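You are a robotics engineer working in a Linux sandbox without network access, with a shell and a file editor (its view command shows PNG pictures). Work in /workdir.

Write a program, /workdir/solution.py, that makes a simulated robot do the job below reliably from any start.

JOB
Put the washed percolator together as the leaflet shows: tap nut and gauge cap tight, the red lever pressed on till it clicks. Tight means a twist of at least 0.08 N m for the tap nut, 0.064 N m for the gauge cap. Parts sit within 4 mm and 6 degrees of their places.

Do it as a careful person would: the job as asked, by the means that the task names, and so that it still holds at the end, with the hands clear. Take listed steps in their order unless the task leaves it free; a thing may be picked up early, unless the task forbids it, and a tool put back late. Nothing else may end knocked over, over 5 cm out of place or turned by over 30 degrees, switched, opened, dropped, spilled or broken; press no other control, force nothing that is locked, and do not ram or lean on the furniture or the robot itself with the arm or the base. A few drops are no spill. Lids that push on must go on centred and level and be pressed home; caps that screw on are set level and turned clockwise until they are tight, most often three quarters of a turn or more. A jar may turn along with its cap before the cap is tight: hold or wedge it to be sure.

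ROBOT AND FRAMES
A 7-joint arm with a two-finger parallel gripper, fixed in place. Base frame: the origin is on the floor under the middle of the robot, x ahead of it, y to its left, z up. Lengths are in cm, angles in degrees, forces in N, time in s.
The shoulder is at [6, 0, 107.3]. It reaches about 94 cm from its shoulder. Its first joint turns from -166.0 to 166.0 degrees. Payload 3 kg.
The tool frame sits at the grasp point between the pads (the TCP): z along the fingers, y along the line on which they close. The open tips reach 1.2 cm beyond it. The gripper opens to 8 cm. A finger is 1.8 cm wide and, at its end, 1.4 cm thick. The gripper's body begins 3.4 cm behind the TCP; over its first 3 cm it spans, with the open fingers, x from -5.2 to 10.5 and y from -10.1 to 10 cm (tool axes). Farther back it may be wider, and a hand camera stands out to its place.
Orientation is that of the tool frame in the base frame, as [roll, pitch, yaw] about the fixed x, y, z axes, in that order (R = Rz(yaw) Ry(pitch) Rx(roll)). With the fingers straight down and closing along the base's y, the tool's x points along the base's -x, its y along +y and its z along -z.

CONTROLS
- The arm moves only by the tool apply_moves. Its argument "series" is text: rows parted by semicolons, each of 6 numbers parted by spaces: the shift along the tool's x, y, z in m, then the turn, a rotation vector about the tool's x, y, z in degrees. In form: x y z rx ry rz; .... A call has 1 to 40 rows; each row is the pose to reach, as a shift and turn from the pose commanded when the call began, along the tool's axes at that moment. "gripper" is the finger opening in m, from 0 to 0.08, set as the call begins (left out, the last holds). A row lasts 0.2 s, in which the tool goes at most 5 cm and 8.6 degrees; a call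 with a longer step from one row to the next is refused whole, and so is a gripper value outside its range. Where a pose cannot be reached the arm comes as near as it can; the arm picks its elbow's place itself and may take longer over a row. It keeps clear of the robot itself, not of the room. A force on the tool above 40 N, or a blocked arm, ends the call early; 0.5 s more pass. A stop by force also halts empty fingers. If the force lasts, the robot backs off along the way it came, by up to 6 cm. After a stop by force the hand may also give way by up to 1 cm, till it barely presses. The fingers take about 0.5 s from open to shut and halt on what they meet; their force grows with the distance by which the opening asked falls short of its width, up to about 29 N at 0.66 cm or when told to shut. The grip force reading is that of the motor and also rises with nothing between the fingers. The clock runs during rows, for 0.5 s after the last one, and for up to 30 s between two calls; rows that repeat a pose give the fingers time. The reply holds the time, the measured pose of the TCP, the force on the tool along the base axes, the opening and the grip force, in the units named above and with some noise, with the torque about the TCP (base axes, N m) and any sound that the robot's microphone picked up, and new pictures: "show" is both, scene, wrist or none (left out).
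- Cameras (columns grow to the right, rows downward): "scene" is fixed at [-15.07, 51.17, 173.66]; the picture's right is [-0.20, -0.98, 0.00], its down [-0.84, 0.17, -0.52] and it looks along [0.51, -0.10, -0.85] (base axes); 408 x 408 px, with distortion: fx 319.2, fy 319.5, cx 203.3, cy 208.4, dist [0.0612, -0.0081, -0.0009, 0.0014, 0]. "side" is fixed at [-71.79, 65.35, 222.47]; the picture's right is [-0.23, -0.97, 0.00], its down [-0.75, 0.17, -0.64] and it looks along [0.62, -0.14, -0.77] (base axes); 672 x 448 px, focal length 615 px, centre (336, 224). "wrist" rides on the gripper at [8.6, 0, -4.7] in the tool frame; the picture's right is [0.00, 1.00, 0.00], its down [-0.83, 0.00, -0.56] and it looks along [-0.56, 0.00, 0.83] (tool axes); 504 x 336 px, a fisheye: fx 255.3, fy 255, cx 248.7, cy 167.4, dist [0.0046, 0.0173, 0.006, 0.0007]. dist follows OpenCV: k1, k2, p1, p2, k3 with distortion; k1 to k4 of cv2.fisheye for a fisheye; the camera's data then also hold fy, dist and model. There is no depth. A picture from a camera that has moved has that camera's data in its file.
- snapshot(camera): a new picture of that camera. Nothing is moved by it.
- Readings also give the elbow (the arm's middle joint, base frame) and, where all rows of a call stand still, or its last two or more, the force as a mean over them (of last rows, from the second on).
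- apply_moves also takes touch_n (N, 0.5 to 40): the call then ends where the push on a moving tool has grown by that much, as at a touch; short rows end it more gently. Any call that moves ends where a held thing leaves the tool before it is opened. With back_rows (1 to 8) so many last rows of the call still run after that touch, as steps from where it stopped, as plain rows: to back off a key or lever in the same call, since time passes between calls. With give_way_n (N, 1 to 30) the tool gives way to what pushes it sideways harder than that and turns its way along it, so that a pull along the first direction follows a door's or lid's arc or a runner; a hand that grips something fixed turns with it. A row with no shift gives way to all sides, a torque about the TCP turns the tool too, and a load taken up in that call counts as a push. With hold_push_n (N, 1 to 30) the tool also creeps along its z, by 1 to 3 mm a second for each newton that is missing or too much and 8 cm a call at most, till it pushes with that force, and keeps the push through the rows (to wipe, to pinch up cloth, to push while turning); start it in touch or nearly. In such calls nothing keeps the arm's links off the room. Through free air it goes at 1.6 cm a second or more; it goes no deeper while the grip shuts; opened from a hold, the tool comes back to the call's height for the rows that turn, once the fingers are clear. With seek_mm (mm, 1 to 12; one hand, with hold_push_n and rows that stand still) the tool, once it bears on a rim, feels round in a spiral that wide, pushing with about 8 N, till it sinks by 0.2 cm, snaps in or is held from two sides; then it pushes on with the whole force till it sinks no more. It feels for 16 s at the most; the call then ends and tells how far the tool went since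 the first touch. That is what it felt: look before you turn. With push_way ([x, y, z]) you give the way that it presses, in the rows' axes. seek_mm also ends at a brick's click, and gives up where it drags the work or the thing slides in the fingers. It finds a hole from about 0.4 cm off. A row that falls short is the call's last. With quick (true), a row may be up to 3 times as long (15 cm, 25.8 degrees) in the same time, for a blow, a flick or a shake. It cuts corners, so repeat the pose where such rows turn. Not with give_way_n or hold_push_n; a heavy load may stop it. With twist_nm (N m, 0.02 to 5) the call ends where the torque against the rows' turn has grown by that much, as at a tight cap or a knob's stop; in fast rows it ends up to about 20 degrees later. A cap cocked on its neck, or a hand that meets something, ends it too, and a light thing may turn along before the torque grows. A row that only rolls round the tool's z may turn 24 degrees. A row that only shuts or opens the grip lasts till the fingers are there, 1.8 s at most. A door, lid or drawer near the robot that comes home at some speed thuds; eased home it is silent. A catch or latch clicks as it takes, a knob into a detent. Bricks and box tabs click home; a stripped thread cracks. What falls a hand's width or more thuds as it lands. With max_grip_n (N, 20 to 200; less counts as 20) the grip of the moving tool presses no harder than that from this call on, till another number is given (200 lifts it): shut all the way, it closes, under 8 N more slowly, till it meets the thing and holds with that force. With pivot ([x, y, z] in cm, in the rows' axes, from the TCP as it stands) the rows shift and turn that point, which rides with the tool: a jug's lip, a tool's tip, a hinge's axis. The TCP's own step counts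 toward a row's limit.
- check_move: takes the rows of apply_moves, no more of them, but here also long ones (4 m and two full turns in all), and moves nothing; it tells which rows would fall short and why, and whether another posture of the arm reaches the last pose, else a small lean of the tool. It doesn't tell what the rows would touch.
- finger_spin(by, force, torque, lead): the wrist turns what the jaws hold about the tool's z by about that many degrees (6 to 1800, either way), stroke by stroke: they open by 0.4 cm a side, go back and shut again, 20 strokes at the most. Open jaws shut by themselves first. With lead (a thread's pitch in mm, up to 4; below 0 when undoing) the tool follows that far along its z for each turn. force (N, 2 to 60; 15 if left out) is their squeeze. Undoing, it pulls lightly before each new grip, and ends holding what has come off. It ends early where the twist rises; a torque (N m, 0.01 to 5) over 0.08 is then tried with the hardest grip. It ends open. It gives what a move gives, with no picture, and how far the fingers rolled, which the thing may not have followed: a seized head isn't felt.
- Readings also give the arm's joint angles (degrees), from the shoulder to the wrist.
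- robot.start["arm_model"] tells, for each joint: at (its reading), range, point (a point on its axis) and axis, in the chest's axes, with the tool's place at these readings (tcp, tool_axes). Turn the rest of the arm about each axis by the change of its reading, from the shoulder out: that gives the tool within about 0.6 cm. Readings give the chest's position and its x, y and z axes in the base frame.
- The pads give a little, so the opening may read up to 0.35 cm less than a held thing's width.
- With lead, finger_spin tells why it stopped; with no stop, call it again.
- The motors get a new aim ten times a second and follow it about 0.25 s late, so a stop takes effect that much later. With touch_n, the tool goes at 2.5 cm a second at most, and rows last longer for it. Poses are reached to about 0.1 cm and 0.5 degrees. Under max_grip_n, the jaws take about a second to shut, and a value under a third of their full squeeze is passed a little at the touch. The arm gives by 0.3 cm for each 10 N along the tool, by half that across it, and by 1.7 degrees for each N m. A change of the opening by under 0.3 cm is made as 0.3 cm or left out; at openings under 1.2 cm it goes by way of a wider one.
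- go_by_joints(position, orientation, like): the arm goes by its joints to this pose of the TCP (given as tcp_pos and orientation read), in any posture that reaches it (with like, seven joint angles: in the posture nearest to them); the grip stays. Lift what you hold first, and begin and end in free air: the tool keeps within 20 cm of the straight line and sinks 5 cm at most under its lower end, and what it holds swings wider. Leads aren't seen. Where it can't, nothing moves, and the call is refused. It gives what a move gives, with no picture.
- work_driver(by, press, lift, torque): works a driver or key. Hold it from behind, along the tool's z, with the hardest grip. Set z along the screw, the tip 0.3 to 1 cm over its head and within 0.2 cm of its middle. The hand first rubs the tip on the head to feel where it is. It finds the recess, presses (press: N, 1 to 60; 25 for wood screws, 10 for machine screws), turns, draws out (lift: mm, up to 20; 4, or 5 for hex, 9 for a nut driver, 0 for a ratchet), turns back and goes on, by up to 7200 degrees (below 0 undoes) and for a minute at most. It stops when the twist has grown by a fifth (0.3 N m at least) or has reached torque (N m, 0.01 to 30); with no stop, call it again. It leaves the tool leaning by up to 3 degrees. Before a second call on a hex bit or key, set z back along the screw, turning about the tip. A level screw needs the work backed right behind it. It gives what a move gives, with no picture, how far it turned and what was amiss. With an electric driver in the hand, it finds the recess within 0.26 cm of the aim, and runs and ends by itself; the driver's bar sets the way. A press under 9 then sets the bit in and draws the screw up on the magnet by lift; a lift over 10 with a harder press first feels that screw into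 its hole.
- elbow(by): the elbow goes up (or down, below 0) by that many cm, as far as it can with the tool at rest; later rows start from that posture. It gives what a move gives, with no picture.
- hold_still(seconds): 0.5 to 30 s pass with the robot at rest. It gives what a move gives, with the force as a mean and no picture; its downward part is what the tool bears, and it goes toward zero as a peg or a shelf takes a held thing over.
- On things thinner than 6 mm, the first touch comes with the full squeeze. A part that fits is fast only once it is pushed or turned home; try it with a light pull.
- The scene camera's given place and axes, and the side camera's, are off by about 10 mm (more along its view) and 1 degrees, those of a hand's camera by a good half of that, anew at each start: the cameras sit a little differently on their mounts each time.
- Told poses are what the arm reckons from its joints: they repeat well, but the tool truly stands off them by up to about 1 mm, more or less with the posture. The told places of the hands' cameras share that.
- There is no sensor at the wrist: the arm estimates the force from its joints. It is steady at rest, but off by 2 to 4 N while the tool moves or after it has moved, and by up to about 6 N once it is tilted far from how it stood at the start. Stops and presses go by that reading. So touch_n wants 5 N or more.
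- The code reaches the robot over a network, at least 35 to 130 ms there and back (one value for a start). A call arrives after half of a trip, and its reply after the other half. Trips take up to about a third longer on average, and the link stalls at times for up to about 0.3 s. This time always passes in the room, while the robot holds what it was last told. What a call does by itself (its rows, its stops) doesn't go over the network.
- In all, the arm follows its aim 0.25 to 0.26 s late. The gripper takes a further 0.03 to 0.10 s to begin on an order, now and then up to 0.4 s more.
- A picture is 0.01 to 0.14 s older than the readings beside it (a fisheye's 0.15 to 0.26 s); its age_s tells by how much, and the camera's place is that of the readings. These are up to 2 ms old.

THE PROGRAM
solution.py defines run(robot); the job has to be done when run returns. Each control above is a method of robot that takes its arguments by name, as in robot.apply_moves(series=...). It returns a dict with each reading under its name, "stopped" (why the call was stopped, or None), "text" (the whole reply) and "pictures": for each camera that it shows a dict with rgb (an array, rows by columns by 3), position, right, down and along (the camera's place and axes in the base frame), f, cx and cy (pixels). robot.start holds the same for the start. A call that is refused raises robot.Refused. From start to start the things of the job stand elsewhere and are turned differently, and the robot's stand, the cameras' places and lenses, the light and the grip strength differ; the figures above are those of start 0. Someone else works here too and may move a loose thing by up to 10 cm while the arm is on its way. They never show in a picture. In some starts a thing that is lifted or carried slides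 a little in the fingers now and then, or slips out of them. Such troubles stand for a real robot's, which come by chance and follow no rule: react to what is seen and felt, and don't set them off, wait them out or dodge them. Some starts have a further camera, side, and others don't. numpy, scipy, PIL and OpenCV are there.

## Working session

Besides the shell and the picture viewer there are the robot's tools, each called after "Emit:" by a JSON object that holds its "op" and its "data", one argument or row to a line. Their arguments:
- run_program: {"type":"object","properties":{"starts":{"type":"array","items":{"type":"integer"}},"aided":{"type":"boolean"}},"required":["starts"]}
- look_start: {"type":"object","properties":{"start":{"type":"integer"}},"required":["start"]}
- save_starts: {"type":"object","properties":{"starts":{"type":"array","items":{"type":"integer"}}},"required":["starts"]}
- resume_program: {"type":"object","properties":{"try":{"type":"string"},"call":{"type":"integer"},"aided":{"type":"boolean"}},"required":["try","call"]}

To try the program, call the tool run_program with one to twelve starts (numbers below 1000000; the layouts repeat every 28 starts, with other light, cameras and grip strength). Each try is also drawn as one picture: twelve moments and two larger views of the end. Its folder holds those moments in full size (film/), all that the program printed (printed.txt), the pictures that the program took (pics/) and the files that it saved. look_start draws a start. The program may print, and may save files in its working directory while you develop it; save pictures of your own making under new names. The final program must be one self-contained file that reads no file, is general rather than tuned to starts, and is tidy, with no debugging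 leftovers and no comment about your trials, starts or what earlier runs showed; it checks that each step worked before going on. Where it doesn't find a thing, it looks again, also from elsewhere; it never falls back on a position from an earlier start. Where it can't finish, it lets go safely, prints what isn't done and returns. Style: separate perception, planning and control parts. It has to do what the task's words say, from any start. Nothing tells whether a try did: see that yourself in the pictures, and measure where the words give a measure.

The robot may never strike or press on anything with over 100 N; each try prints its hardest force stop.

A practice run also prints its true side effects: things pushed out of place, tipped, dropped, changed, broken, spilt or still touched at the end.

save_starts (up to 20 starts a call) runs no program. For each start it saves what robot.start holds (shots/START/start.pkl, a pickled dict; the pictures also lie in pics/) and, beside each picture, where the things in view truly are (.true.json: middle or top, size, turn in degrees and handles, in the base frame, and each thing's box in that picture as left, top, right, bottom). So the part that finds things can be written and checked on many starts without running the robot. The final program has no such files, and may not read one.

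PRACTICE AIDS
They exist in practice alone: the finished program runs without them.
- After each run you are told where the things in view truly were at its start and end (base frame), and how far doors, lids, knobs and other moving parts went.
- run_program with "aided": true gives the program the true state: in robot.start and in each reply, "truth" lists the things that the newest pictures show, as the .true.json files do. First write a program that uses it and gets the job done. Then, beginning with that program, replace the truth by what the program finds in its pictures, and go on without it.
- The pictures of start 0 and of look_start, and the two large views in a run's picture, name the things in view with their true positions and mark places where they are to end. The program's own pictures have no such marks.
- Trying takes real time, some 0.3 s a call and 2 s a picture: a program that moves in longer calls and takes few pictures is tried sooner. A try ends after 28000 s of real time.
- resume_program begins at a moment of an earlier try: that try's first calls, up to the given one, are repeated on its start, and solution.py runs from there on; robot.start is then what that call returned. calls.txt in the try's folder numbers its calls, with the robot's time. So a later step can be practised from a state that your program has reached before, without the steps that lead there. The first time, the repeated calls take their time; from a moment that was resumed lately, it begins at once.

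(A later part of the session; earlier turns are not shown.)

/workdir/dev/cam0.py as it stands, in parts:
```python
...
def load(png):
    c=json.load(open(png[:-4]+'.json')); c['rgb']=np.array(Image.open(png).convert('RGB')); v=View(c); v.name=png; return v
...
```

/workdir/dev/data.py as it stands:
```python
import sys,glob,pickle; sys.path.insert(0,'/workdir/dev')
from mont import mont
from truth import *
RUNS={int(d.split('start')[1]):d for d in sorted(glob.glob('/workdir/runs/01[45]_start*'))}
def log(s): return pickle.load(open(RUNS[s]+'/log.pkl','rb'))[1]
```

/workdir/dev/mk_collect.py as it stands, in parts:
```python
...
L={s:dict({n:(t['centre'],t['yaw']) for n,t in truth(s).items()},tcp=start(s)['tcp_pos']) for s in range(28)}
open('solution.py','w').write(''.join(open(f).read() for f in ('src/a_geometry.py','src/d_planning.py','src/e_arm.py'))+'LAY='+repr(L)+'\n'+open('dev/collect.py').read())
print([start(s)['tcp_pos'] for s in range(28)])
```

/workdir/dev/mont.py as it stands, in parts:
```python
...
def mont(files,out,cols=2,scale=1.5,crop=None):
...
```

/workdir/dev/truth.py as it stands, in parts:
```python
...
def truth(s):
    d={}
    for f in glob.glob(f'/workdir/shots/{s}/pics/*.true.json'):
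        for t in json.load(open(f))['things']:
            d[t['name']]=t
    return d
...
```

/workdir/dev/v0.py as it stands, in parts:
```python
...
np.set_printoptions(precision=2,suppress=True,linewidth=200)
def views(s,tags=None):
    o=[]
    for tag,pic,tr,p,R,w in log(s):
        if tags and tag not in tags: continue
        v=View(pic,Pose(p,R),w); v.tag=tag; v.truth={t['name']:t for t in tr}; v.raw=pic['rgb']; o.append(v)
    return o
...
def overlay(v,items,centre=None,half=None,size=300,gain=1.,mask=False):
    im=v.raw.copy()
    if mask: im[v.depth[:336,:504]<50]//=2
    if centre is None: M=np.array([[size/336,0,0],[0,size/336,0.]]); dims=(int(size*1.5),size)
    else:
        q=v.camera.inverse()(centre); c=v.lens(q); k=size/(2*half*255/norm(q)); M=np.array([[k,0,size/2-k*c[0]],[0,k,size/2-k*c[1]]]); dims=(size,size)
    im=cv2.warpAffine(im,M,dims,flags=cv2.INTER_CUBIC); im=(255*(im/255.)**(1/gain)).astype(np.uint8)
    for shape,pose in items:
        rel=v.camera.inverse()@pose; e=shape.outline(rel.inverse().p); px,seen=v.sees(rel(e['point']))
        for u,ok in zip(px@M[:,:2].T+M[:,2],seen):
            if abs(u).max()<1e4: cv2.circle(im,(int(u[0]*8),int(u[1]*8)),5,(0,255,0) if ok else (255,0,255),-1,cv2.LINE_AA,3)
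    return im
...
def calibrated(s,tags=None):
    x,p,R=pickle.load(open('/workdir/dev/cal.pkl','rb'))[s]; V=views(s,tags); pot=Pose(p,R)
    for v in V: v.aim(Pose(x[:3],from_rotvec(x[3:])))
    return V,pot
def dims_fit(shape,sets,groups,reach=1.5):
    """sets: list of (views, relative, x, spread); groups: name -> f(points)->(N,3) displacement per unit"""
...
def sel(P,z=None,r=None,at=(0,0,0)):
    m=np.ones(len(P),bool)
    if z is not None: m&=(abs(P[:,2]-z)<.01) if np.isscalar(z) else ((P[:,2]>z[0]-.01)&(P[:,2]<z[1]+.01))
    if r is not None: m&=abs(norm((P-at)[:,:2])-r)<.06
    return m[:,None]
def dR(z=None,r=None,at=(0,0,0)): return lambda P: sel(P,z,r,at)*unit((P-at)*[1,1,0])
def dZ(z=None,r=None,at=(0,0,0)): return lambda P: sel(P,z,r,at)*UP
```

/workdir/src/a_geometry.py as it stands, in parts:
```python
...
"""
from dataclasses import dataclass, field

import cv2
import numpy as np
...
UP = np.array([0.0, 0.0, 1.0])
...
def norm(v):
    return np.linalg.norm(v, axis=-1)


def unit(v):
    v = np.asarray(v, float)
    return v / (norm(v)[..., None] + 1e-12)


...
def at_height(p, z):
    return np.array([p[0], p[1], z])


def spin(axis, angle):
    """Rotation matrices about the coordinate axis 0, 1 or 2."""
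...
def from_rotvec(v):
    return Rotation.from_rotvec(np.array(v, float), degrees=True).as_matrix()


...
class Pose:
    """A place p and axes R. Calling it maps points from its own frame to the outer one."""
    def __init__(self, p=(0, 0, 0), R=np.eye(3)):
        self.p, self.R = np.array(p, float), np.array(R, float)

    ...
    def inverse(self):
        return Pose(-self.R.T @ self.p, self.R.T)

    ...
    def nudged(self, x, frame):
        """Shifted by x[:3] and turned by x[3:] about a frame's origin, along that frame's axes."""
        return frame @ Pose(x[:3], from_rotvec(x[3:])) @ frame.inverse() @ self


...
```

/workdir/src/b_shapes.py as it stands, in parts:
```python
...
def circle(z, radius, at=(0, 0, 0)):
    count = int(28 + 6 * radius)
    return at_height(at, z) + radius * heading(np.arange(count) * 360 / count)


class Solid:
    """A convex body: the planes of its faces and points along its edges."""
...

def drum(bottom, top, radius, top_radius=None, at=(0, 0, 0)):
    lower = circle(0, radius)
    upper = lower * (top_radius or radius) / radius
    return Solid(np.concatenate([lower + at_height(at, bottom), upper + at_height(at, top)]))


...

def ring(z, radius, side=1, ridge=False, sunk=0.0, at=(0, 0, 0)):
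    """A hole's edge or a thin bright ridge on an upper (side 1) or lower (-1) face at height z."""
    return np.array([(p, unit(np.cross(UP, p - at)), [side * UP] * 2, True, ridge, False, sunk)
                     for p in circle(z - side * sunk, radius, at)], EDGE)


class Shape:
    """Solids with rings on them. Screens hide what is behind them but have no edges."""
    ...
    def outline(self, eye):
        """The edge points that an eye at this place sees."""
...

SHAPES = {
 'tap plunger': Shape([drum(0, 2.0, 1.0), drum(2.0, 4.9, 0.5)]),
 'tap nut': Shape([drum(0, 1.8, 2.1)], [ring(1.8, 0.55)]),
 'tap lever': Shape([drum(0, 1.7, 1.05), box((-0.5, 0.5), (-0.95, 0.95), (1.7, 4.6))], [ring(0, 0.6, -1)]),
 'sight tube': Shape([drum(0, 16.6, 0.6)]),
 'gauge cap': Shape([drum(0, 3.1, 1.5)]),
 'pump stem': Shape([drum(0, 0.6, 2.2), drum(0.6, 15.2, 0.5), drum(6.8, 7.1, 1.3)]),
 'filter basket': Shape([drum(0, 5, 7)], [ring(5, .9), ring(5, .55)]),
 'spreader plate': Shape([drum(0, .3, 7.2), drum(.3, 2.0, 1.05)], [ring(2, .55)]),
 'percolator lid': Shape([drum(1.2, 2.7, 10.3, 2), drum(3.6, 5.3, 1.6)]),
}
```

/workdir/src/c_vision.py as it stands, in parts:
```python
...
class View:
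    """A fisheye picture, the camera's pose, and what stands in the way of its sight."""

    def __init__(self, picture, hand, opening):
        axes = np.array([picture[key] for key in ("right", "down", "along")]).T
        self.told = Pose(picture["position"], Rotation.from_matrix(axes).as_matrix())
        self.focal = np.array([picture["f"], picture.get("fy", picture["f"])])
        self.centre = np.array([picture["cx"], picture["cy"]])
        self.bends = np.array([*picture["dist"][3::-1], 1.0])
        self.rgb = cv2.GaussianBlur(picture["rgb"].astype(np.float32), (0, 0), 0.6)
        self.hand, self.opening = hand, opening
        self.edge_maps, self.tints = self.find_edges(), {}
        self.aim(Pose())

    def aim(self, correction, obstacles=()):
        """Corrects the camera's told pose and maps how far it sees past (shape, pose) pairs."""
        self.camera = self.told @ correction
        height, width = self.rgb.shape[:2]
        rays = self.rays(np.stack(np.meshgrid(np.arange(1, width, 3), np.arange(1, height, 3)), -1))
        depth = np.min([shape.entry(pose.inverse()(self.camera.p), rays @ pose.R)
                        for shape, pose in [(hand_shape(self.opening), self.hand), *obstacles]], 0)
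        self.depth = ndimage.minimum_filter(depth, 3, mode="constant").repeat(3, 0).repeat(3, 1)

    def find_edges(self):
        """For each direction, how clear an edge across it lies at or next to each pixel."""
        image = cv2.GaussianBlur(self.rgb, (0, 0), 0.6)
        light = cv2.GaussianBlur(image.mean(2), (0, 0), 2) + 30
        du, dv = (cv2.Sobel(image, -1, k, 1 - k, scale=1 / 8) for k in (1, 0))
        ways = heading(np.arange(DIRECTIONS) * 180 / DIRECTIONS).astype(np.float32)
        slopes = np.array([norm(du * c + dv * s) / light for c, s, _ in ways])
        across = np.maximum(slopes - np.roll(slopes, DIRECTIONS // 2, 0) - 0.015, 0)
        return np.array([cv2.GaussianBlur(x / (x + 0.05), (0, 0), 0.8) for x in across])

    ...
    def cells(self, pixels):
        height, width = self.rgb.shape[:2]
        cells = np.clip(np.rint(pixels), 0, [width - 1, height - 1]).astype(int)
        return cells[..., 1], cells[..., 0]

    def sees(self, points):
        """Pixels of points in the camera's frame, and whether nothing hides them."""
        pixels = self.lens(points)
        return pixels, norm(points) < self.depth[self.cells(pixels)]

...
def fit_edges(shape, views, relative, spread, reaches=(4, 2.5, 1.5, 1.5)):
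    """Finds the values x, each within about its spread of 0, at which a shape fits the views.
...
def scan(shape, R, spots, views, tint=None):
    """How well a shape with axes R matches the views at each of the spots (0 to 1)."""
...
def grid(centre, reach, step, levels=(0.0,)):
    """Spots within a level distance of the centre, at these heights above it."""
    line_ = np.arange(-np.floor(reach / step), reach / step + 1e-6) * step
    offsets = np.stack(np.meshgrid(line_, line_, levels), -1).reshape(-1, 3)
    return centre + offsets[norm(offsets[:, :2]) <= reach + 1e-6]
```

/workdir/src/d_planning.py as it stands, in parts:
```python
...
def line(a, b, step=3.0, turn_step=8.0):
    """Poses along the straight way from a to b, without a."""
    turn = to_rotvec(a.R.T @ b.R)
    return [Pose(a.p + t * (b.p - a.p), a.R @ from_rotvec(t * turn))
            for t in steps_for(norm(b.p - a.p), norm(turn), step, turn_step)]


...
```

```bash
cd /workdir; cat > dev/p5.py <<'E'
exec(open('/workdir/dev/v0.py').read())
out={}
LEN={'tap plunger':4.9,'tap nut':1.8,'tap lever':4.6,'sight tube':16.6,'gauge cap':3.1,'pump stem':15.2,'filter basket':5,'spreader plate':2,'percolator lid':5.3}
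for s in sorted(RUNS):
    V,pot=calibrated(s); line=[]
    for n,S in SHAPES.items():
        W=[v for v in V if v.tag==n]
        if not W: continue
        t=[v.truth[n] for v in W if n in v.truth][-1]; c=np.array(t['centre']); c[2]=t['foot_top_z'][0]+pot.p[2]-74
        if t['tilt']>45:
            Rs=[spin(2,y)@spin(1,tl)@spin(2,r) for y in range(0,360,10) for tl,r in (((91,90),(100,0)) if n=='tap lever' else ((90,0),))]; reach=1.6; lv=(74-c[2],74.4-c[2],74.8-c[2],75.1-c[2])
        else: Rs=[spin(2,y) for y in (range(0,180,15) if n=='tap lever' else (0,))]; reach=.5; lv=(0,)
        best=(0,)
        for R in Rs:
            off=-R[:,2]*[1,1,0]*LEN[n]/2-UP*(S.edges['point']@R[2]).min()
            sp=grid(c+off,reach,.2,lv); sc=scan(S,R,sp,W)
            if sc.max()>best[0]: best=(sc.max(),Pose(sp[sc.argmax()],R))
        P=best[1]; F=Pose(P([0,0,LEN[n]/2]),P.R); spread=[.5,.5,.5,6,6,15] if t['tilt']>45 else [.5,.5,.5,2,2,10]
        x,sup=fit_edges(S,W,lambda x,v:v.camera.inverse()@P.nudged(x,F),spread); P=P.nudged(x,F); out[s,n]=(P.p,P.R)
        line.append('%s %.2f %.2f z%.2f t%.0f'%(n.split()[1][:4],best[0],sup[:,1].sum()/sup[:,0].sum(),(P(S.edges['point'])[:,2].min()-pot.p[2]),P.tilt))
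    print(s,' | '.join(line))
pickle.dump(out,open('dev/parts.pkl','wb'))
E
python3 dev/p5.py
cat > dev/p6.py <<'E'
exec(open('/workdir/dev/v0.py').read())
PP=pickle.load(open('dev/parts.pkl','rb')); ims=[]
for s in (4,19):
    V,pot=calibrated(s)
    for n,S in SHAPES.items():
        v=[v for v in V if v.tag==n][0]; P=Pose(*PP[s,n]); e=S.edges['point']; c=(e.max(0)+e.min(0))/2
        ims.append(overlay(v,[(S,P)],P(c),norm(e-c).max()*1.15,300,1.3))
mont(ims,'view/a.png',5,1)
E
python3 dev/p6.py
```

```text
1 plun 0.54 0.71 z0.85 t1 | nut 0.62 0.74 z0.77 t1 | leve 0.54 0.62 z0.79 t0 | tube 0.44 0.79 z0.80 t0 | cap 0.55 0.67 z0.67 t0 | stem 0.43 0.61 z0.06 t1 | bask 0.62 0.80 z0.71 t0 | plat 0.72 0.87 z0.81 t0 | lid 0.30 0.87 z1.81 t1
3 plun 0.50 0.75 z0.03 t1 | nut 0.51 0.71 z0.77 t1 | leve 0.50 0.66 z0.03 t99 | tube 0.43 0.77 z0.74 t0 | cap 0.58 0.71 z0.67 t1 | stem 0.55 0.63 z0.76 t1 | bask 0.67 0.84 z0.80 t0 | plat 0.69 0.88 z0.83 t0 | lid 0.30 0.62 z1.73 t1
4 plun 0.54 0.78 z-0.04 t0 | nut 0.61 0.79 z0.76 t1 | leve 0.35 0.43 z-0.09 t89 | tube 0.43 0.77 z0.78 t0 | cap 0.59 0.68 z0.69 t1 | stem 0.53 0.69 z0.84 t1 | bask 0.58 0.77 z0.73 t0 | plat 0.64 0.87 z0.83 t0 | lid 0.29 0.90 z1.82 t1
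5 plun 0.51 0.68 z0.04 t0 | nut 0.56 0.64 z0.78 t1 | leve 0.41 0.58 z0.83 t82 | tube 0.46 0.75 z0.81 t0 | cap 0.55 0.63 z0.68 t1 | stem 0.40 0.55 z0.10 t1 | bask 0.36 0.53 z0.80 t0 | plat 0.71 0.81 z0.83 t0 | lid 0.30 0.51 z1.51 t1
6 plun 0.43 0.76 z0.83 t1 | nut 0.66 0.75 z0.79 t1 | leve 0.49 0.63 z0.91 t90 | tube 0.36 0.72 z0.78 t0 | cap 0.54 0.67 z0.00 t92 | stem 0.54 0.72 z-0.04 t1 | bask 0.57 0.79 z0.76 t0 | plat 0.65 0.72 z0.77 t0 | lid 0.30 0.89 z1.85 t0
9 plun 0.47 0.72 z-0.03 t0 | nut 0.57 0.69 z0.80 t1 | leve 0.47 0.64 z0.07 t96 | tube 0.50 0.78 z0.73 t0 | cap 0.48 0.65 z0.68 t1 | stem 0.54 0.69 z0.74 t0 | bask 0.57 0.79 z0.77 t0 | plat 0.71 0.85 z0.80 t0 | lid 0.28 0.41 z0.55 t4
10 plun 0.52 0.76 z-0.03 t1 | nut 0.60 0.80 z0.67 t1 | leve 0.46 0.59 z0.84 t92 | tube 0.51 0.75 z0.76 t0 | cap 0.59 0.67 z0.65 t1 | stem 0.45 0.55 z0.81 t1 | bask 0.61 0.76 z0.70 t1 | plat 0.73 0.86 z0.86 t0 | lid 0.31 0.61 z1.89 t0
11 plun 0.56 0.73 z0.84 t1 | nut 0.61 0.71 z0.78 t2 | leve 0.45 0.60 z0.81 t93 | tube 0.48 0.76 z0.84 t0 | cap 0.61 0.66 z0.67 t1 | stem 0.47 0.64 z0.09 t1 | bask 0.58 0.74 z0.81 t0 | plat 0.71 0.86 z0.84 t0 | lid 0.30 0.85 z1.84 t1
13 plun 0.49 0.69 z0.81 t1 | nut 0.66 0.70 z0.78 t1 | leve 0.40 0.55 z-0.02 t87 | tube 0.47 0.78 z0.76 t0 | cap 0.65 0.58 z0.69 t0 | stem 0.48 0.59 z0.98 t0 | bask 0.58 0.66 z0.80 t0 | plat 0.71 0.85 z0.82 t0 | lid 0.30 0.89 z1.85 t0
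14 plun 0.46 0.69 z0.89 t1 | nut 0.68 0.75 z0.79 t1 | leve 0.62 0.65 z0.76 t1 | tube 0.50 0.77 z0.80 t0 | cap 0.61 0.62 z0.72 t1 | stem 0.56 0.68 z0.83 t0 | bask 0.57 0.80 z0.84 t0 | plat 0.68 0.85 z0.84 t0 | lid 0.28 0.90 z1.88 t0
16 plun 0.43 0.70 z0.05 t0 | nut 0.59 0.65 z0.82 t1 | leve 0.48 0.57 z1.00 t90 | tube 0.45 0.78 z0.83 t0 | cap 0.55 0.70 z0.71 t1 | stem 0.44 0.64 z0.06 t1 | bask 0.39 0.57 z0.89 t0 | plat 0.64 0.86 z0.84 t0 | lid 0.30 0.47 z1.21 t2
19 plun 0.44 0.66 z0.10 t91 | nut 0.59 0.67 z0.83 t1 | leve 0.50 0.67 z-0.11 t102 | tube 0.51 0.79 z0.78 t0 | cap 0.57 0.63 z0.72 t1 | stem 0.50 0.71 z0.83 t2 | bask 0.56 0.76 z0.80 t0 | plat 0.65 0.91 z0.80 t0 | lid 0.29 0.39 z1.03 t3
20 plun 0.56 0.81 z0.75 t1 | nut 0.59 0.72 z0.77 t1 | leve 0.46 0.67 z0.72 t86 | tube 0.32 0.75 z0.76 t0 | cap 0.59 0.70 z0.67 t1 | stem 0.55 0.67 z0.81 t0 | bask 0.57 0.75 z0.73 t1 | plat 0.69 0.88 z0.83 t0 | lid 0.29 0.90 z1.91 t0
22 plun 0.52 0.79 z0.80 t0 | nut 0.62 0.71 z0.81 t1 | leve 0.49 0.67 z0.04 t99 | tube 0.43 0.80 z0.76 t0 | cap 0.60 0.67 z0.69 t0 | stem 0.55 0.73 z-0.04 t0 | bask 0.56 0.77 z0.78 t0 | plat 0.66 0.88 z0.80 t0 | lid 0.28 0.88 z1.82 t0
25 plun 0.47 0.71 z0.01 t1 | nut 0.62 0.73 z0.81 t1 | leve 0.54 0.71 z0.69 t1 | tube 0.48 0.80 z0.79 t0 | cap 0.54 0.69 z0.68 t1 | stem 0.55 0.70 z0.80 t0 | bask 0.60 0.76 z0.82 t0 | plat 0.66 0.83 z0.80 t0 | lid 0.29 0.88 z1.92 t0
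27 plun 0.50 0.71 z0.13 t0 | nut 0.55 0.65 z0.83 t1 | leve 0.51 0.58 z0.86 t92 | tube 0.50 0.76 z0.78 t0 | cap 0.55 0.69 z0.67 t1 | stem 0.28 0.41 z-0.00 t1 | bask 0.55 0.77 z0.86 t0 | plat 0.70 0.89 z0.83 t0 | lid 0.28 0.47 z1.16 t3
```

View /workdir/view/a.png

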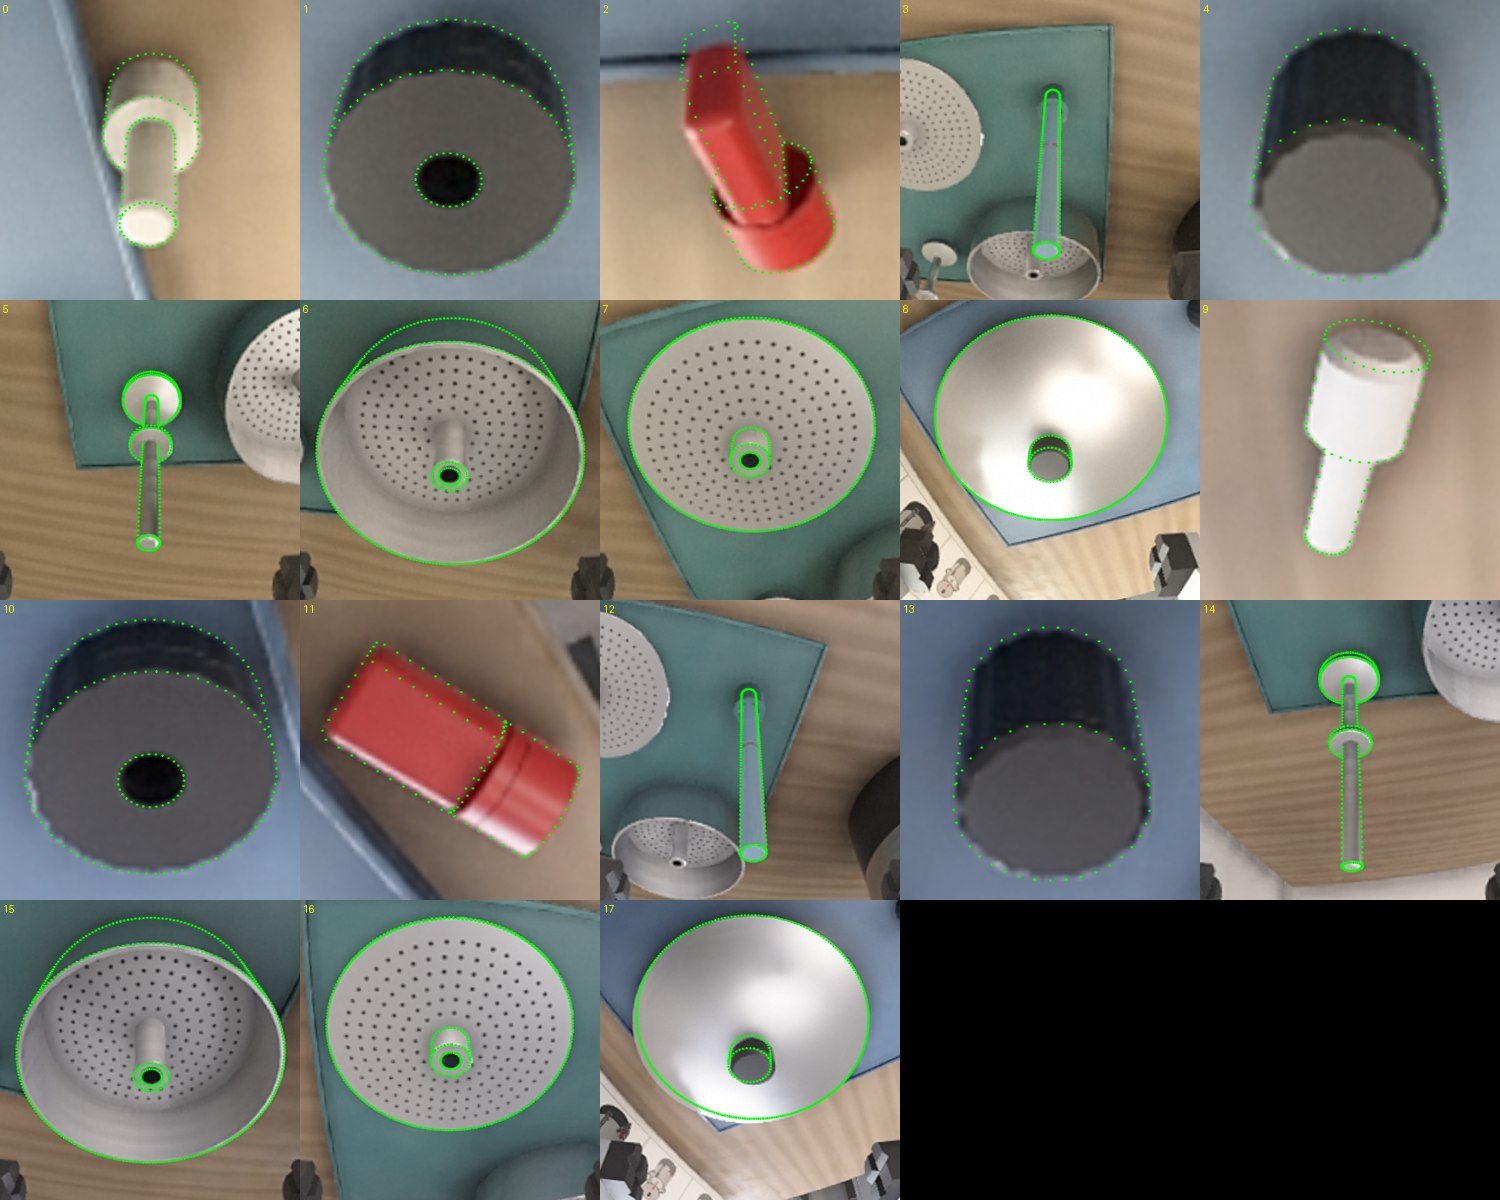

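```bash
cd /workdir; python3 - <<'E'
s=open('src/b_shapes.py').read()
a=s.index("def drum("); b=s.index("def ring(")
s=s[:a]+'''def turned(*profile, at=(0, 0, 0)):
    """A convex body of revolution through (height, radius) pairs."""
    widest = max(radius for _, radius in profile)
    return Solid(np.concatenate([circle(0, widest) * radius / widest + at_height(at, z)
                                 for z, radius in profile]))


def drum(bottom, top, radius, at=(0, 0, 0)):
    return turned((bottom, radius), (top, radius), at=at)


def box(xs, ys, zs, turn=0.0, bevel=0.0):
    corners = np.array([[x, y, z] for x in xs for y in ys for z in zs], float)
    inward = bevel * np.sign(corners.mean(0) - corners)
    return Solid(np.concatenate([corners + inward * cut for cut in 1 - np.eye(3)]) @ spin(2, turn).T)


'''+s[b:]
s=s[:s.index("SHAPES = ")]+'''SHAPES = {
 'tap plunger': Shape([turned((0, .78), (.25, 1.), (2.0, 1.0)), drum(2.0, 4.9, 0.48)]),
 'tap nut': Shape([drum(0, 1.8, 2.1)], [ring(1.8, 0.55)]),
 'tap lever': Shape([drum(0, 1.8, 1.05), box((-0.48, 0.48), (-0.92, 0.92), (1.5, 4.6), bevel=.17)], [ring(0, 0.6, -1)]),
 'sight tube': Shape([drum(0, 16.6, 0.6)]),
 'gauge cap': Shape([drum(0, 3.1, 1.5)]),
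 'pump stem': Shape([drum(0, 0.6, 2.2), drum(0.6, 15.2, 0.5), drum(6.8, 7.1, 1.3)]),
 'filter basket': Shape([drum(0, 5, 7)], [ring(5, .9), ring(5, .55)]),
 'spreader plate': Shape([drum(0, .3, 7.2), drum(.3, 2.0, 1.05)], [ring(2, .55)]),
 'percolator lid': Shape([turned((1.2, 10.3), (2.7, 2)), drum(0, 1.2, 9.4), drum(3.6, 5.3, 1.6)]),
}


'''
open('src/b_shapes.py','w').write(s)
s=open('dev/p5.py').read()
s=s.replace("((91,90),(100,0))","((91,90),(100,0),(80,90),(70,90),(88,0),(76,0))")
open('dev/p5.py','w').write(s)
E
python3 dev/p5.py | cut -d'|' -f1,3,9
cat > dev/p7.py <<'E'
exec(open('/workdir/dev/v0.py').read())
PP=pickle.load(open('dev/parts.pkl','rb')); D={s:calibrated(s) for s in sorted(RUNS)}
def up(P,z0): return (P[:,2]>z0)[:,None]
G={'tap plunger':{'r':dR((0.2,2),1),'z2':dZ(2,1),'z.25':dZ(.25),'r0':dR(0),'rs':dR((2,4.9),.48),'top':dZ(4.9)},
'tap nut':{'r0':dR(0,2.1),'r1':dR(1.8,2.1),'top':dZ(1.8,2.1),'hr':dR(1.8,.55),'hz':dZ(1.8,.55)},
'sight tube':{'r':dR(),'top':dZ(16.6)},
'gauge cap':{'r0':dR(0),'r':dR((.1,3)),'r1':dR(3.1),'top':dZ(3.1)},
'pump stem':{'rf':dR(None,2.2),'zf':dZ(.6,2.2),'rr':dR(None,.5),'top':dZ(15.2),'rc':dR(None,1.3),'zc0':dZ(6.8,1.3),'zc1':dZ(7.1,1.3)},
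'filter basket':{'r0':dR(0,7),'r1':dR(5,7),'top':dZ(5,7),'tr':dR(5,.9),'tz':dZ(5,.9),'hr':dR(5,.55),'hz':dZ(5,.55)},
'spreader plate':{'r':dR(None,7.2),'z':dZ(.3,7.2),'hubr':dR(None,1.05),'top':dZ(2,1.05),'hr':dR(2,.55),'hz':dZ(2,.55)},
'percolator lid':{'r':dR(None,10.3),'z':dZ(None,10.3),'kr':dR(None,1.6),'k0':dZ(3.6),'top':dZ(5.3)}}
for n,g in G.items():
    sets=[]
    for s,(V,pot) in D.items():
        if (s,n) not in PP: continue
        P=Pose(*PP[s,n])
        if P.tilt>20: continue
        P=Pose(at_height(P.p,pot.p[2]+(.8 if P.p[2]-pot.p[2]>.4 else 0)),np.eye(3))
        sets.append(([v for v in V if v.tag==n],lambda x,v,P=P:v.camera.inverse()@P.nudged(x,P),np.zeros(6),[.5,.5,.01,.1,.1,.1]))
    print(n,end=': '); dims_fit(SHAPES[n],sets,g,2)
n='tap lever'; sets=[]
for s,(V,pot) in D.items():
    P=Pose(*PP[s,n]); sets.append(([v for v in V if v.tag==n],lambda x,v,P=P:v.camera.inverse()@P.nudged(x,P),np.zeros(6),[.5,.5,.5,3,3,3]))
pad=lambda P:~sel(P,None,1.05)|up(P,1.81)
dims_fit(SHAPES[n],sets,{'r':dR((0,1.8),1.05),'z':dZ(1.8,1.05),'px':lambda P:up(P,1.81)*np.sign(P)*[1,0,0],'py':lambda P:up(P,1.81)*np.sign(P)*[0,1,0],'top':lambda P:up(P,4.4)*UP,'hr':dR(0,.6)},2)
E
python3 dev/p7.py
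```

```text
1 plun 0.59 0.74 z0.89 t1 | leve 0.63 0.83 z0.93 t0 | lid 0.68 0.87 z0.63 t1
3 plun 0.50 0.77 z0.07 t1 | leve 0.53 0.55 z0.01 t90 | lid 0.65 0.88 z0.71 t1
4 plun 0.57 0.80 z-0.01 t0 | leve 0.48 0.76 z0.00 t70 | lid 0.67 0.89 z0.64 t1
5 plun 0.58 0.72 z0.07 t1 | leve 0.45 0.71 z0.80 t82 | lid 0.70 0.88 z0.68 t1
6 plun 0.47 0.77 z0.86 t1 | leve 0.54 0.77 z0.90 t91 | lid 0.65 0.89 z0.66 t0
9 plun 0.53 0.75 z0.00 t1 | leve 0.50 0.66 z-0.01 t99 | lid 0.61 0.88 z0.70 t1
10 plun 0.58 0.79 z-0.01 t1 | leve 0.54 0.74 z0.63 t83 | lid 0.68 0.86 z0.68 t1
11 plun 0.60 0.79 z0.89 t1 | leve 0.48 0.66 z0.80 t93 | lid 0.67 0.88 z0.65 t1
13 plun 0.56 0.74 z0.84 t1 | leve 0.46 0.62 z0.02 t72 | lid 0.66 0.88 z0.67 t0
14 plun 0.49 0.74 z0.92 t1 | leve 0.68 0.83 z0.92 t1 | lid 0.68 0.90 z0.69 t0
16 plun 0.47 0.69 z0.08 t0 | leve 0.49 0.54 z0.73 t81 | lid 0.70 0.88 z0.65 t1
19 plun 0.47 0.74 z0.06 t90 | leve 0.50 0.69 z0.06 t100 | lid 0.62 0.86 z0.79 t1
20 plun 0.58 0.82 z0.76 t1 | leve 0.50 0.77 z0.80 t86 | lid 0.68 0.90 z0.72 t0
22 plun 0.59 0.79 z0.81 t1 | leve 0.46 0.77 z0.01 t100 | lid 0.66 0.89 z0.64 t0
25 plun 0.51 0.74 z0.03 t1 | leve 0.55 0.74 z0.88 t0 | lid 0.69 0.87 z0.72 t0
27 plun 0.53 0.74 z0.16 t0 | leve 0.52 0.68 z0.89 t90 | lid 0.67 0.84 z0.78 t0
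Still running in the background as job /tmp/bash_jobs.1000/110fb10a02f4 (pid 2929).
```

```bash
sleep 20; cat /tmp/bash_jobs.1000/110fb10a02f4/stdout | tail -9; cat /tmp/bash_jobs.1000/110fb10a02f4/stderr
```

```text
11 plun 0.60 0.79 z0.89 t1 | leve 0.48 0.66 z0.80 t93 | lid 0.67 0.88 z0.65 t1
13 plun 0.56 0.74 z0.84 t1 | leve 0.46 0.62 z0.02 t72 | lid 0.66 0.88 z0.67 t0
14 plun 0.49 0.74 z0.92 t1 | leve 0.68 0.83 z0.92 t1 | lid 0.68 0.90 z0.69 t0
16 plun 0.47 0.69 z0.08 t0 | leve 0.49 0.54 z0.73 t81 | lid 0.70 0.88 z0.65 t1
19 plun 0.47 0.74 z0.06 t90 | leve 0.50 0.69 z0.06 t100 | lid 0.62 0.86 z0.79 t1
20 plun 0.58 0.82 z0.76 t1 | leve 0.50 0.77 z0.80 t86 | lid 0.68 0.90 z0.72 t0
22 plun 0.59 0.79 z0.81 t1 | leve 0.46 0.77 z0.01 t100 | lid 0.66 0.89 z0.64 t0
25 plun 0.51 0.74 z0.03 t1 | leve 0.55 0.74 z0.88 t0 | lid 0.69 0.87 z0.72 t0
27 plun 0.53 0.74 z0.16 t0 | leve 0.52 0.68 z0.89 t90 | lid 0.67 0.84 z0.78 t0
Shell command timed out.
Tool interaction exceeded 880.0 seconds.
```

```bash

```

```text
(no output)
```

```bash
cd /workdir; free -g | head -2; python3 - <<'E'
s=open('src/a_geometry.py').read()
s=s.replace("from dataclasses import dataclass, field\n","from dataclasses import dataclass, field\nfrom functools import cached_property\n")
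open('src/a_geometry.py','w').write(s)
s=open('src/c_vision.py').read()
s=s.replace("        self.edge_maps, self.tints = self.find_edges(), {}\n","")
s=s.replace("    def find_edges(self):","    @cached_property\n    def edge_maps(self):")
s=s.replace('''        self.depth = ndimage.minimum_filter(depth, 3, mode="constant").repeat(3, 0).repeat(3, 1)''','''        self.depth = ndimage.minimum_filter(depth, 3, mode="constant")''')
s=s.replace('''        return pixels, norm(points) < self.depth[self.cells(pixels)]''','''        row, column = self.cells(pixels)
        return pixels, norm(points) < self.depth[row // 3, column // 3]''')
s=s.replace('''    def __init__(self, picture, hand, opening):''','''    def __init__(self, picture, hand, opening, correction=Pose(), obstacles=()):''').replace("self.aim(Pose())","self.aim(correction, obstacles)")
open('src/c_vision.py','w').write(s)
s=open('dev/v0.py').read()
s="import os; os.environ['OMP_NUM_THREADS']=os.environ['OPENBLAS_NUM_THREADS']='1'\n"+s
s=s.replace("def views(s,tags=None):","def views(s,tags=None,corr=Pose()):").replace("View(pic,Pose(p,R),w)","View(pic,Pose(p,R),w,corr)")
s=s.replace("""V=views(s,tags); pot=Pose(p,R)
    for v in V: v.aim(Pose(x[:3],from_rotvec(x[3:])))
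""","""V=views(s,tags,Pose(x[:3],from_rotvec(x[3:]))); pot=Pose(p,R)
""").replace("v.depth[:336,:504]","v.depth.repeat(3,0).repeat(3,1)")
open('dev/v0.py','w').write(s)
s=open('dev/p7.py').read()
s=s.replace("; D={s:calibrated(s) for s in sorted(RUNS)}","").replace("    for s,(V,pot) in D.items():\n        if (s,n) not in PP: continue\n","    for s in sorted(RUNS):\n        if (s,n) not in PP: continue\n        V,pot=calibrated(s,(n,))\n").replace("for s,(V,pot) in D.items():\n    P=","for s in sorted(RUNS):\n    V,pot=calibrated(s,(n,)); P=")
open('dev/p7.py','w').write(s)
E
time timeout 400 python3 dev/p7.py
```

```text
               total        used        free      shared  buff/cache   available
Mem:               3           0           3           0           0           3
tap plunger: r +0.001(0.01)  z2 +0.067(0.04)  z.25 +0.137(0.05)  r0 -0.000(0.00)  rs +0.018(0.02)  top -0.026(0.04)
tap nut: r0 -0.069(0.02)  r1 -0.040(0.01)  top +0.041(0.04)  hr -0.025(0.01)  hz +0.083(0.04)
sight tube: r +0.012(0.01)  top -0.018(0.03)
gauge cap: r0 -0.062(0.01)  r -0.024(0.01)  r1 -0.022(0.00)  top -0.080(0.02)
pump stem: rf +0.020(0.01)  zf +0.279(0.07)  rr -0.016(0.01)  top -0.060(0.02)  rc +0.022(0.01)  zc0 +0.312(0.09)  zc1 +0.050(0.04)
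filter basket: r0 -0.040(0.03)  r1 +0.008(0.02)  top +0.038(0.05)  tr -0.009(0.02)  tz -0.109(0.05)  hr -0.034(0.01)  hz -0.121(0.05)
spreader plate: r -0.014(0.01)  z +0.055(0.03)  hubr +0.028(0.01)  top +0.032(0.04)  hr -0.029(0.01)  hz +0.065(0.03)
percolator lid: r +0.013(0.02)  z -0.019(0.06)  kr +0.065(0.01)  k0 -0.010(0.05)  top -0.239(0.04)
r -0.012(0.01)  z -0.043(0.03)  px -0.005(0.04)  py +0.036(0.05)  top -0.027(0.05)  hr +0.025(0.08)
real	0m12.020s
user	0m10.854s
sys	0m0.749s
```

```bash
cd /workdir; python3 - <<'E'
s=open('src/b_shapes.py').read()
s=s[:s.index("SHAPES = ")]+'''SHAPES = {
 'tap plunger': Shape([turned((0, .78), (.35, 1.), (2.05, 1.0)), drum(2.05, 4.88, 0.5)]),
 'tap nut': Shape([drum(0, 1.83, 2.05)], [ring(1.83, 0.53)]),
 'tap lever': Shape([drum(0, 1.77, 1.04), box((-0.48, 0.48), (-0.95, 0.95), (1.5, 4.58), bevel=.17)], [ring(0, 0.62, -1)]),
 'sight tube': Shape([drum(0, 16.6, 0.61)]),
 'gauge cap': Shape([drum(0, 3.02, 1.47)]),
 'pump stem': Shape([drum(0, 0.9, 2.22), drum(0.9, 15.15, 0.49), drum(7.0, 7.15, 1.32)]),
 'filter basket': Shape([drum(0, 5, 7)], [ring(5, .9, sunk=.1), ring(5, .52, sunk=.1)]),
 'spreader plate': Shape([drum(0, .35, 7.19), drum(.35, 2.03, 1.08)], [ring(2.03, .52)]),
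 'percolator lid': Shape([turned((1.2, 10.3), (2.7, 2)), drum(0, 1.2, 9.4), drum(3.6, 5.06, 1.66)]),
}


'''
open('src/b_shapes.py','w').write(s)
E
cat > dev/p8.py <<'E'
exec(open('/workdir/dev/v0.py').read())
PP=pickle.load(open('dev/parts.pkl','rb'))
def feat(c): S=c.sum(-1)+15; return np.stack([100*(c[...,0]-c[...,2])/S,100*(2*c[...,1]-c[...,0]-c[...,2])/S,c.max(-1)],-1)
R={}
for s in sorted(RUNS):
    V,pot=calibrated(s)
    for v in V:
        for n,S in SHAPES.items():
            if (s,n) not in PP or v.tag not in (n,'left' if n in ('tap plunger','tap nut','tap lever','gauge cap','percolator lid') else 'right'): continue
            rel=v.camera.inverse()@Pose(*PP[s,n]); e,nr=v.outline(S,rel); px,seen=v.sees(rel(e['point'])); m=seen&e['body']
            if m.sum()>10: R.setdefault(n,[]).append(np.percentile(feat(v.rgb[v.cells((px-2*nr)[m])]),[25,50,75],0))
        def at(name,P):
            px,seen=v.sees(v.camera.inverse()(P))
            if seen.sum()>3: R.setdefault(name,[]).append(np.percentile(feat(v.rgb[v.cells(px[seen])]),[25,50,75],0))
        if v.tag=='left': at('blue',grid(pot([13,-31,.8]),6,1)); at('woodL',grid(pot([14,-12,0]),3,1))
        if v.tag=='right': at('teal',grid(pot([6,32,.8]),10,1)); at('woodR',grid(pot([16,12,0]),3,1))
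        if v.tag in('left','right'): at('finger',v.hand(np.array([[1.,y*sg,-2.2] for y in (5.,5.3,5.6) for sg in (1,-1)]))*.0+v.camera.p+unit(v.hand(np.array([[1.,y*sg,-2.2] for y in (5.,5.3,5.6) for sg in (1,-1)]))-v.camera.p)*3)
for n,r in R.items():
    r=np.array(r); print(n.ljust(15),len(r),*['%s q1min %4.0f med %s q3max %4.0f |'%(k,r[:,0,i].min(),np.percentile(r[:,1,i],[0,10,50,90,100]).round().astype(int),r[:,2,i].max()) for i,k in enumerate('wgV')])
E
time timeout 400 python3 dev/p8.py
```

```text
tap plunger     64 w q1min   -1 med [0 1 3 5 7] q3max    9 | g q1min   -1 med [0 0 1 2 2] q3max    3 | V q1min  107 med [144 168 198 230 251] q3max  255 |
tap nut         64 w q1min  -18 med [-6 -4  1  3  5] q3max    6 | g q1min   -4 med [-3 -2 -1  0  1] q3max    2 | V q1min   20 med [ 40  49  75  98 114] q3max  117 |
tap lever       64 w q1min    3 med [19 27 38 46 50] q3max   59 | g q1min  -54 med [-49 -44 -37 -27 -22] q3max   -9 | V q1min   46 med [ 83 102 134 180 216] q3max  247 |
gauge cap       64 w q1min  -14 med [-12  -5   0   4   8] q3max   12 | g q1min   -4 med [-3 -3 -1  1  1] q3max    2 | V q1min   24 med [ 32  37  47  61 136] q3max  136 |
percolator lid  64 w q1min   -3 med [-2 -2  2  4  5] q3max    6 | g q1min   -2 med [-1 -1  0  1  1] q3max    1 | V q1min   78 med [108 116 138 161 182] q3max  251 |
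blue            32 w q1min  -16 med [-15 -13  -9  -7  -3] q3max    2 | g q1min   -3 med [-3 -2  0  0  1] q3max    1 | V q1min   84 med [104 119 136 164 190] q3max  254 |
woodL           32 w q1min    9 med [10 11 15 17 19] q3max   19 | g q1min   -1 med [-1 -1  1  2  2] q3max    2 | V q1min  100 med [102 115 124 144 215] q3max  222 |
finger          55 w q1min   -4 med [-4 -1  2  4  5] q3max    6 | g q1min   -2 med [-1 -1  1  2  2] q3max    3 | V q1min   80 med [ 94 109 149 183 198] q3max  255 |
sight tube      64 w q1min  -18 med [-15 -13  -9  -7  -6] q3max   -5 | g q1min    2 med [ 3  4  5  7 10] q3max   12 | V q1min   76 med [ 80  88 125 177 215] q3max  224 |
pump stem       64 w q1min   -3 med [-2  0  4  5  7] q3max   12 | g q1min   -2 med [-1 -1  1  2  2] q3max    3 | V q1min   63 med [ 71 103 123 137 159] q3max  177 |
filter basket   63 w q1min  -13 med [-2 -1  2  4  5] q3max    5 | g q1min   -2 med [-1 -1  1  1  2] q3max   11 | V q1min   44 med [ 85  96 118 142 149] q3max  166 |
spreader plate  64 w q1min   -2 med [-2 -1  2  4  5] q3max    5 | g q1min   -1 med [-1 -1  1  1  2] q3max    2 | V q1min  107 med [116 126 154 181 192] q3max  215 |
teal            32 w q1min  -15 med [-13 -11  -7   2   3] q3max    5 | g q1min   -1 med [ 0  1  9 11 12] q3max   15 | V q1min   55 med [ 64  71  91 108 115] q3max  170 |
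woodR           22 w q1min   -5 med [ 8 10 13 15 17] q3max   17 | g q1min   -2 med [-2 -1  0  1  1] q3max    5 | V q1min   84 med [102 106 124 154 157] q3max  164 |
real	0m16.767s
user	0m16.477s
sys	0m0.286s
```

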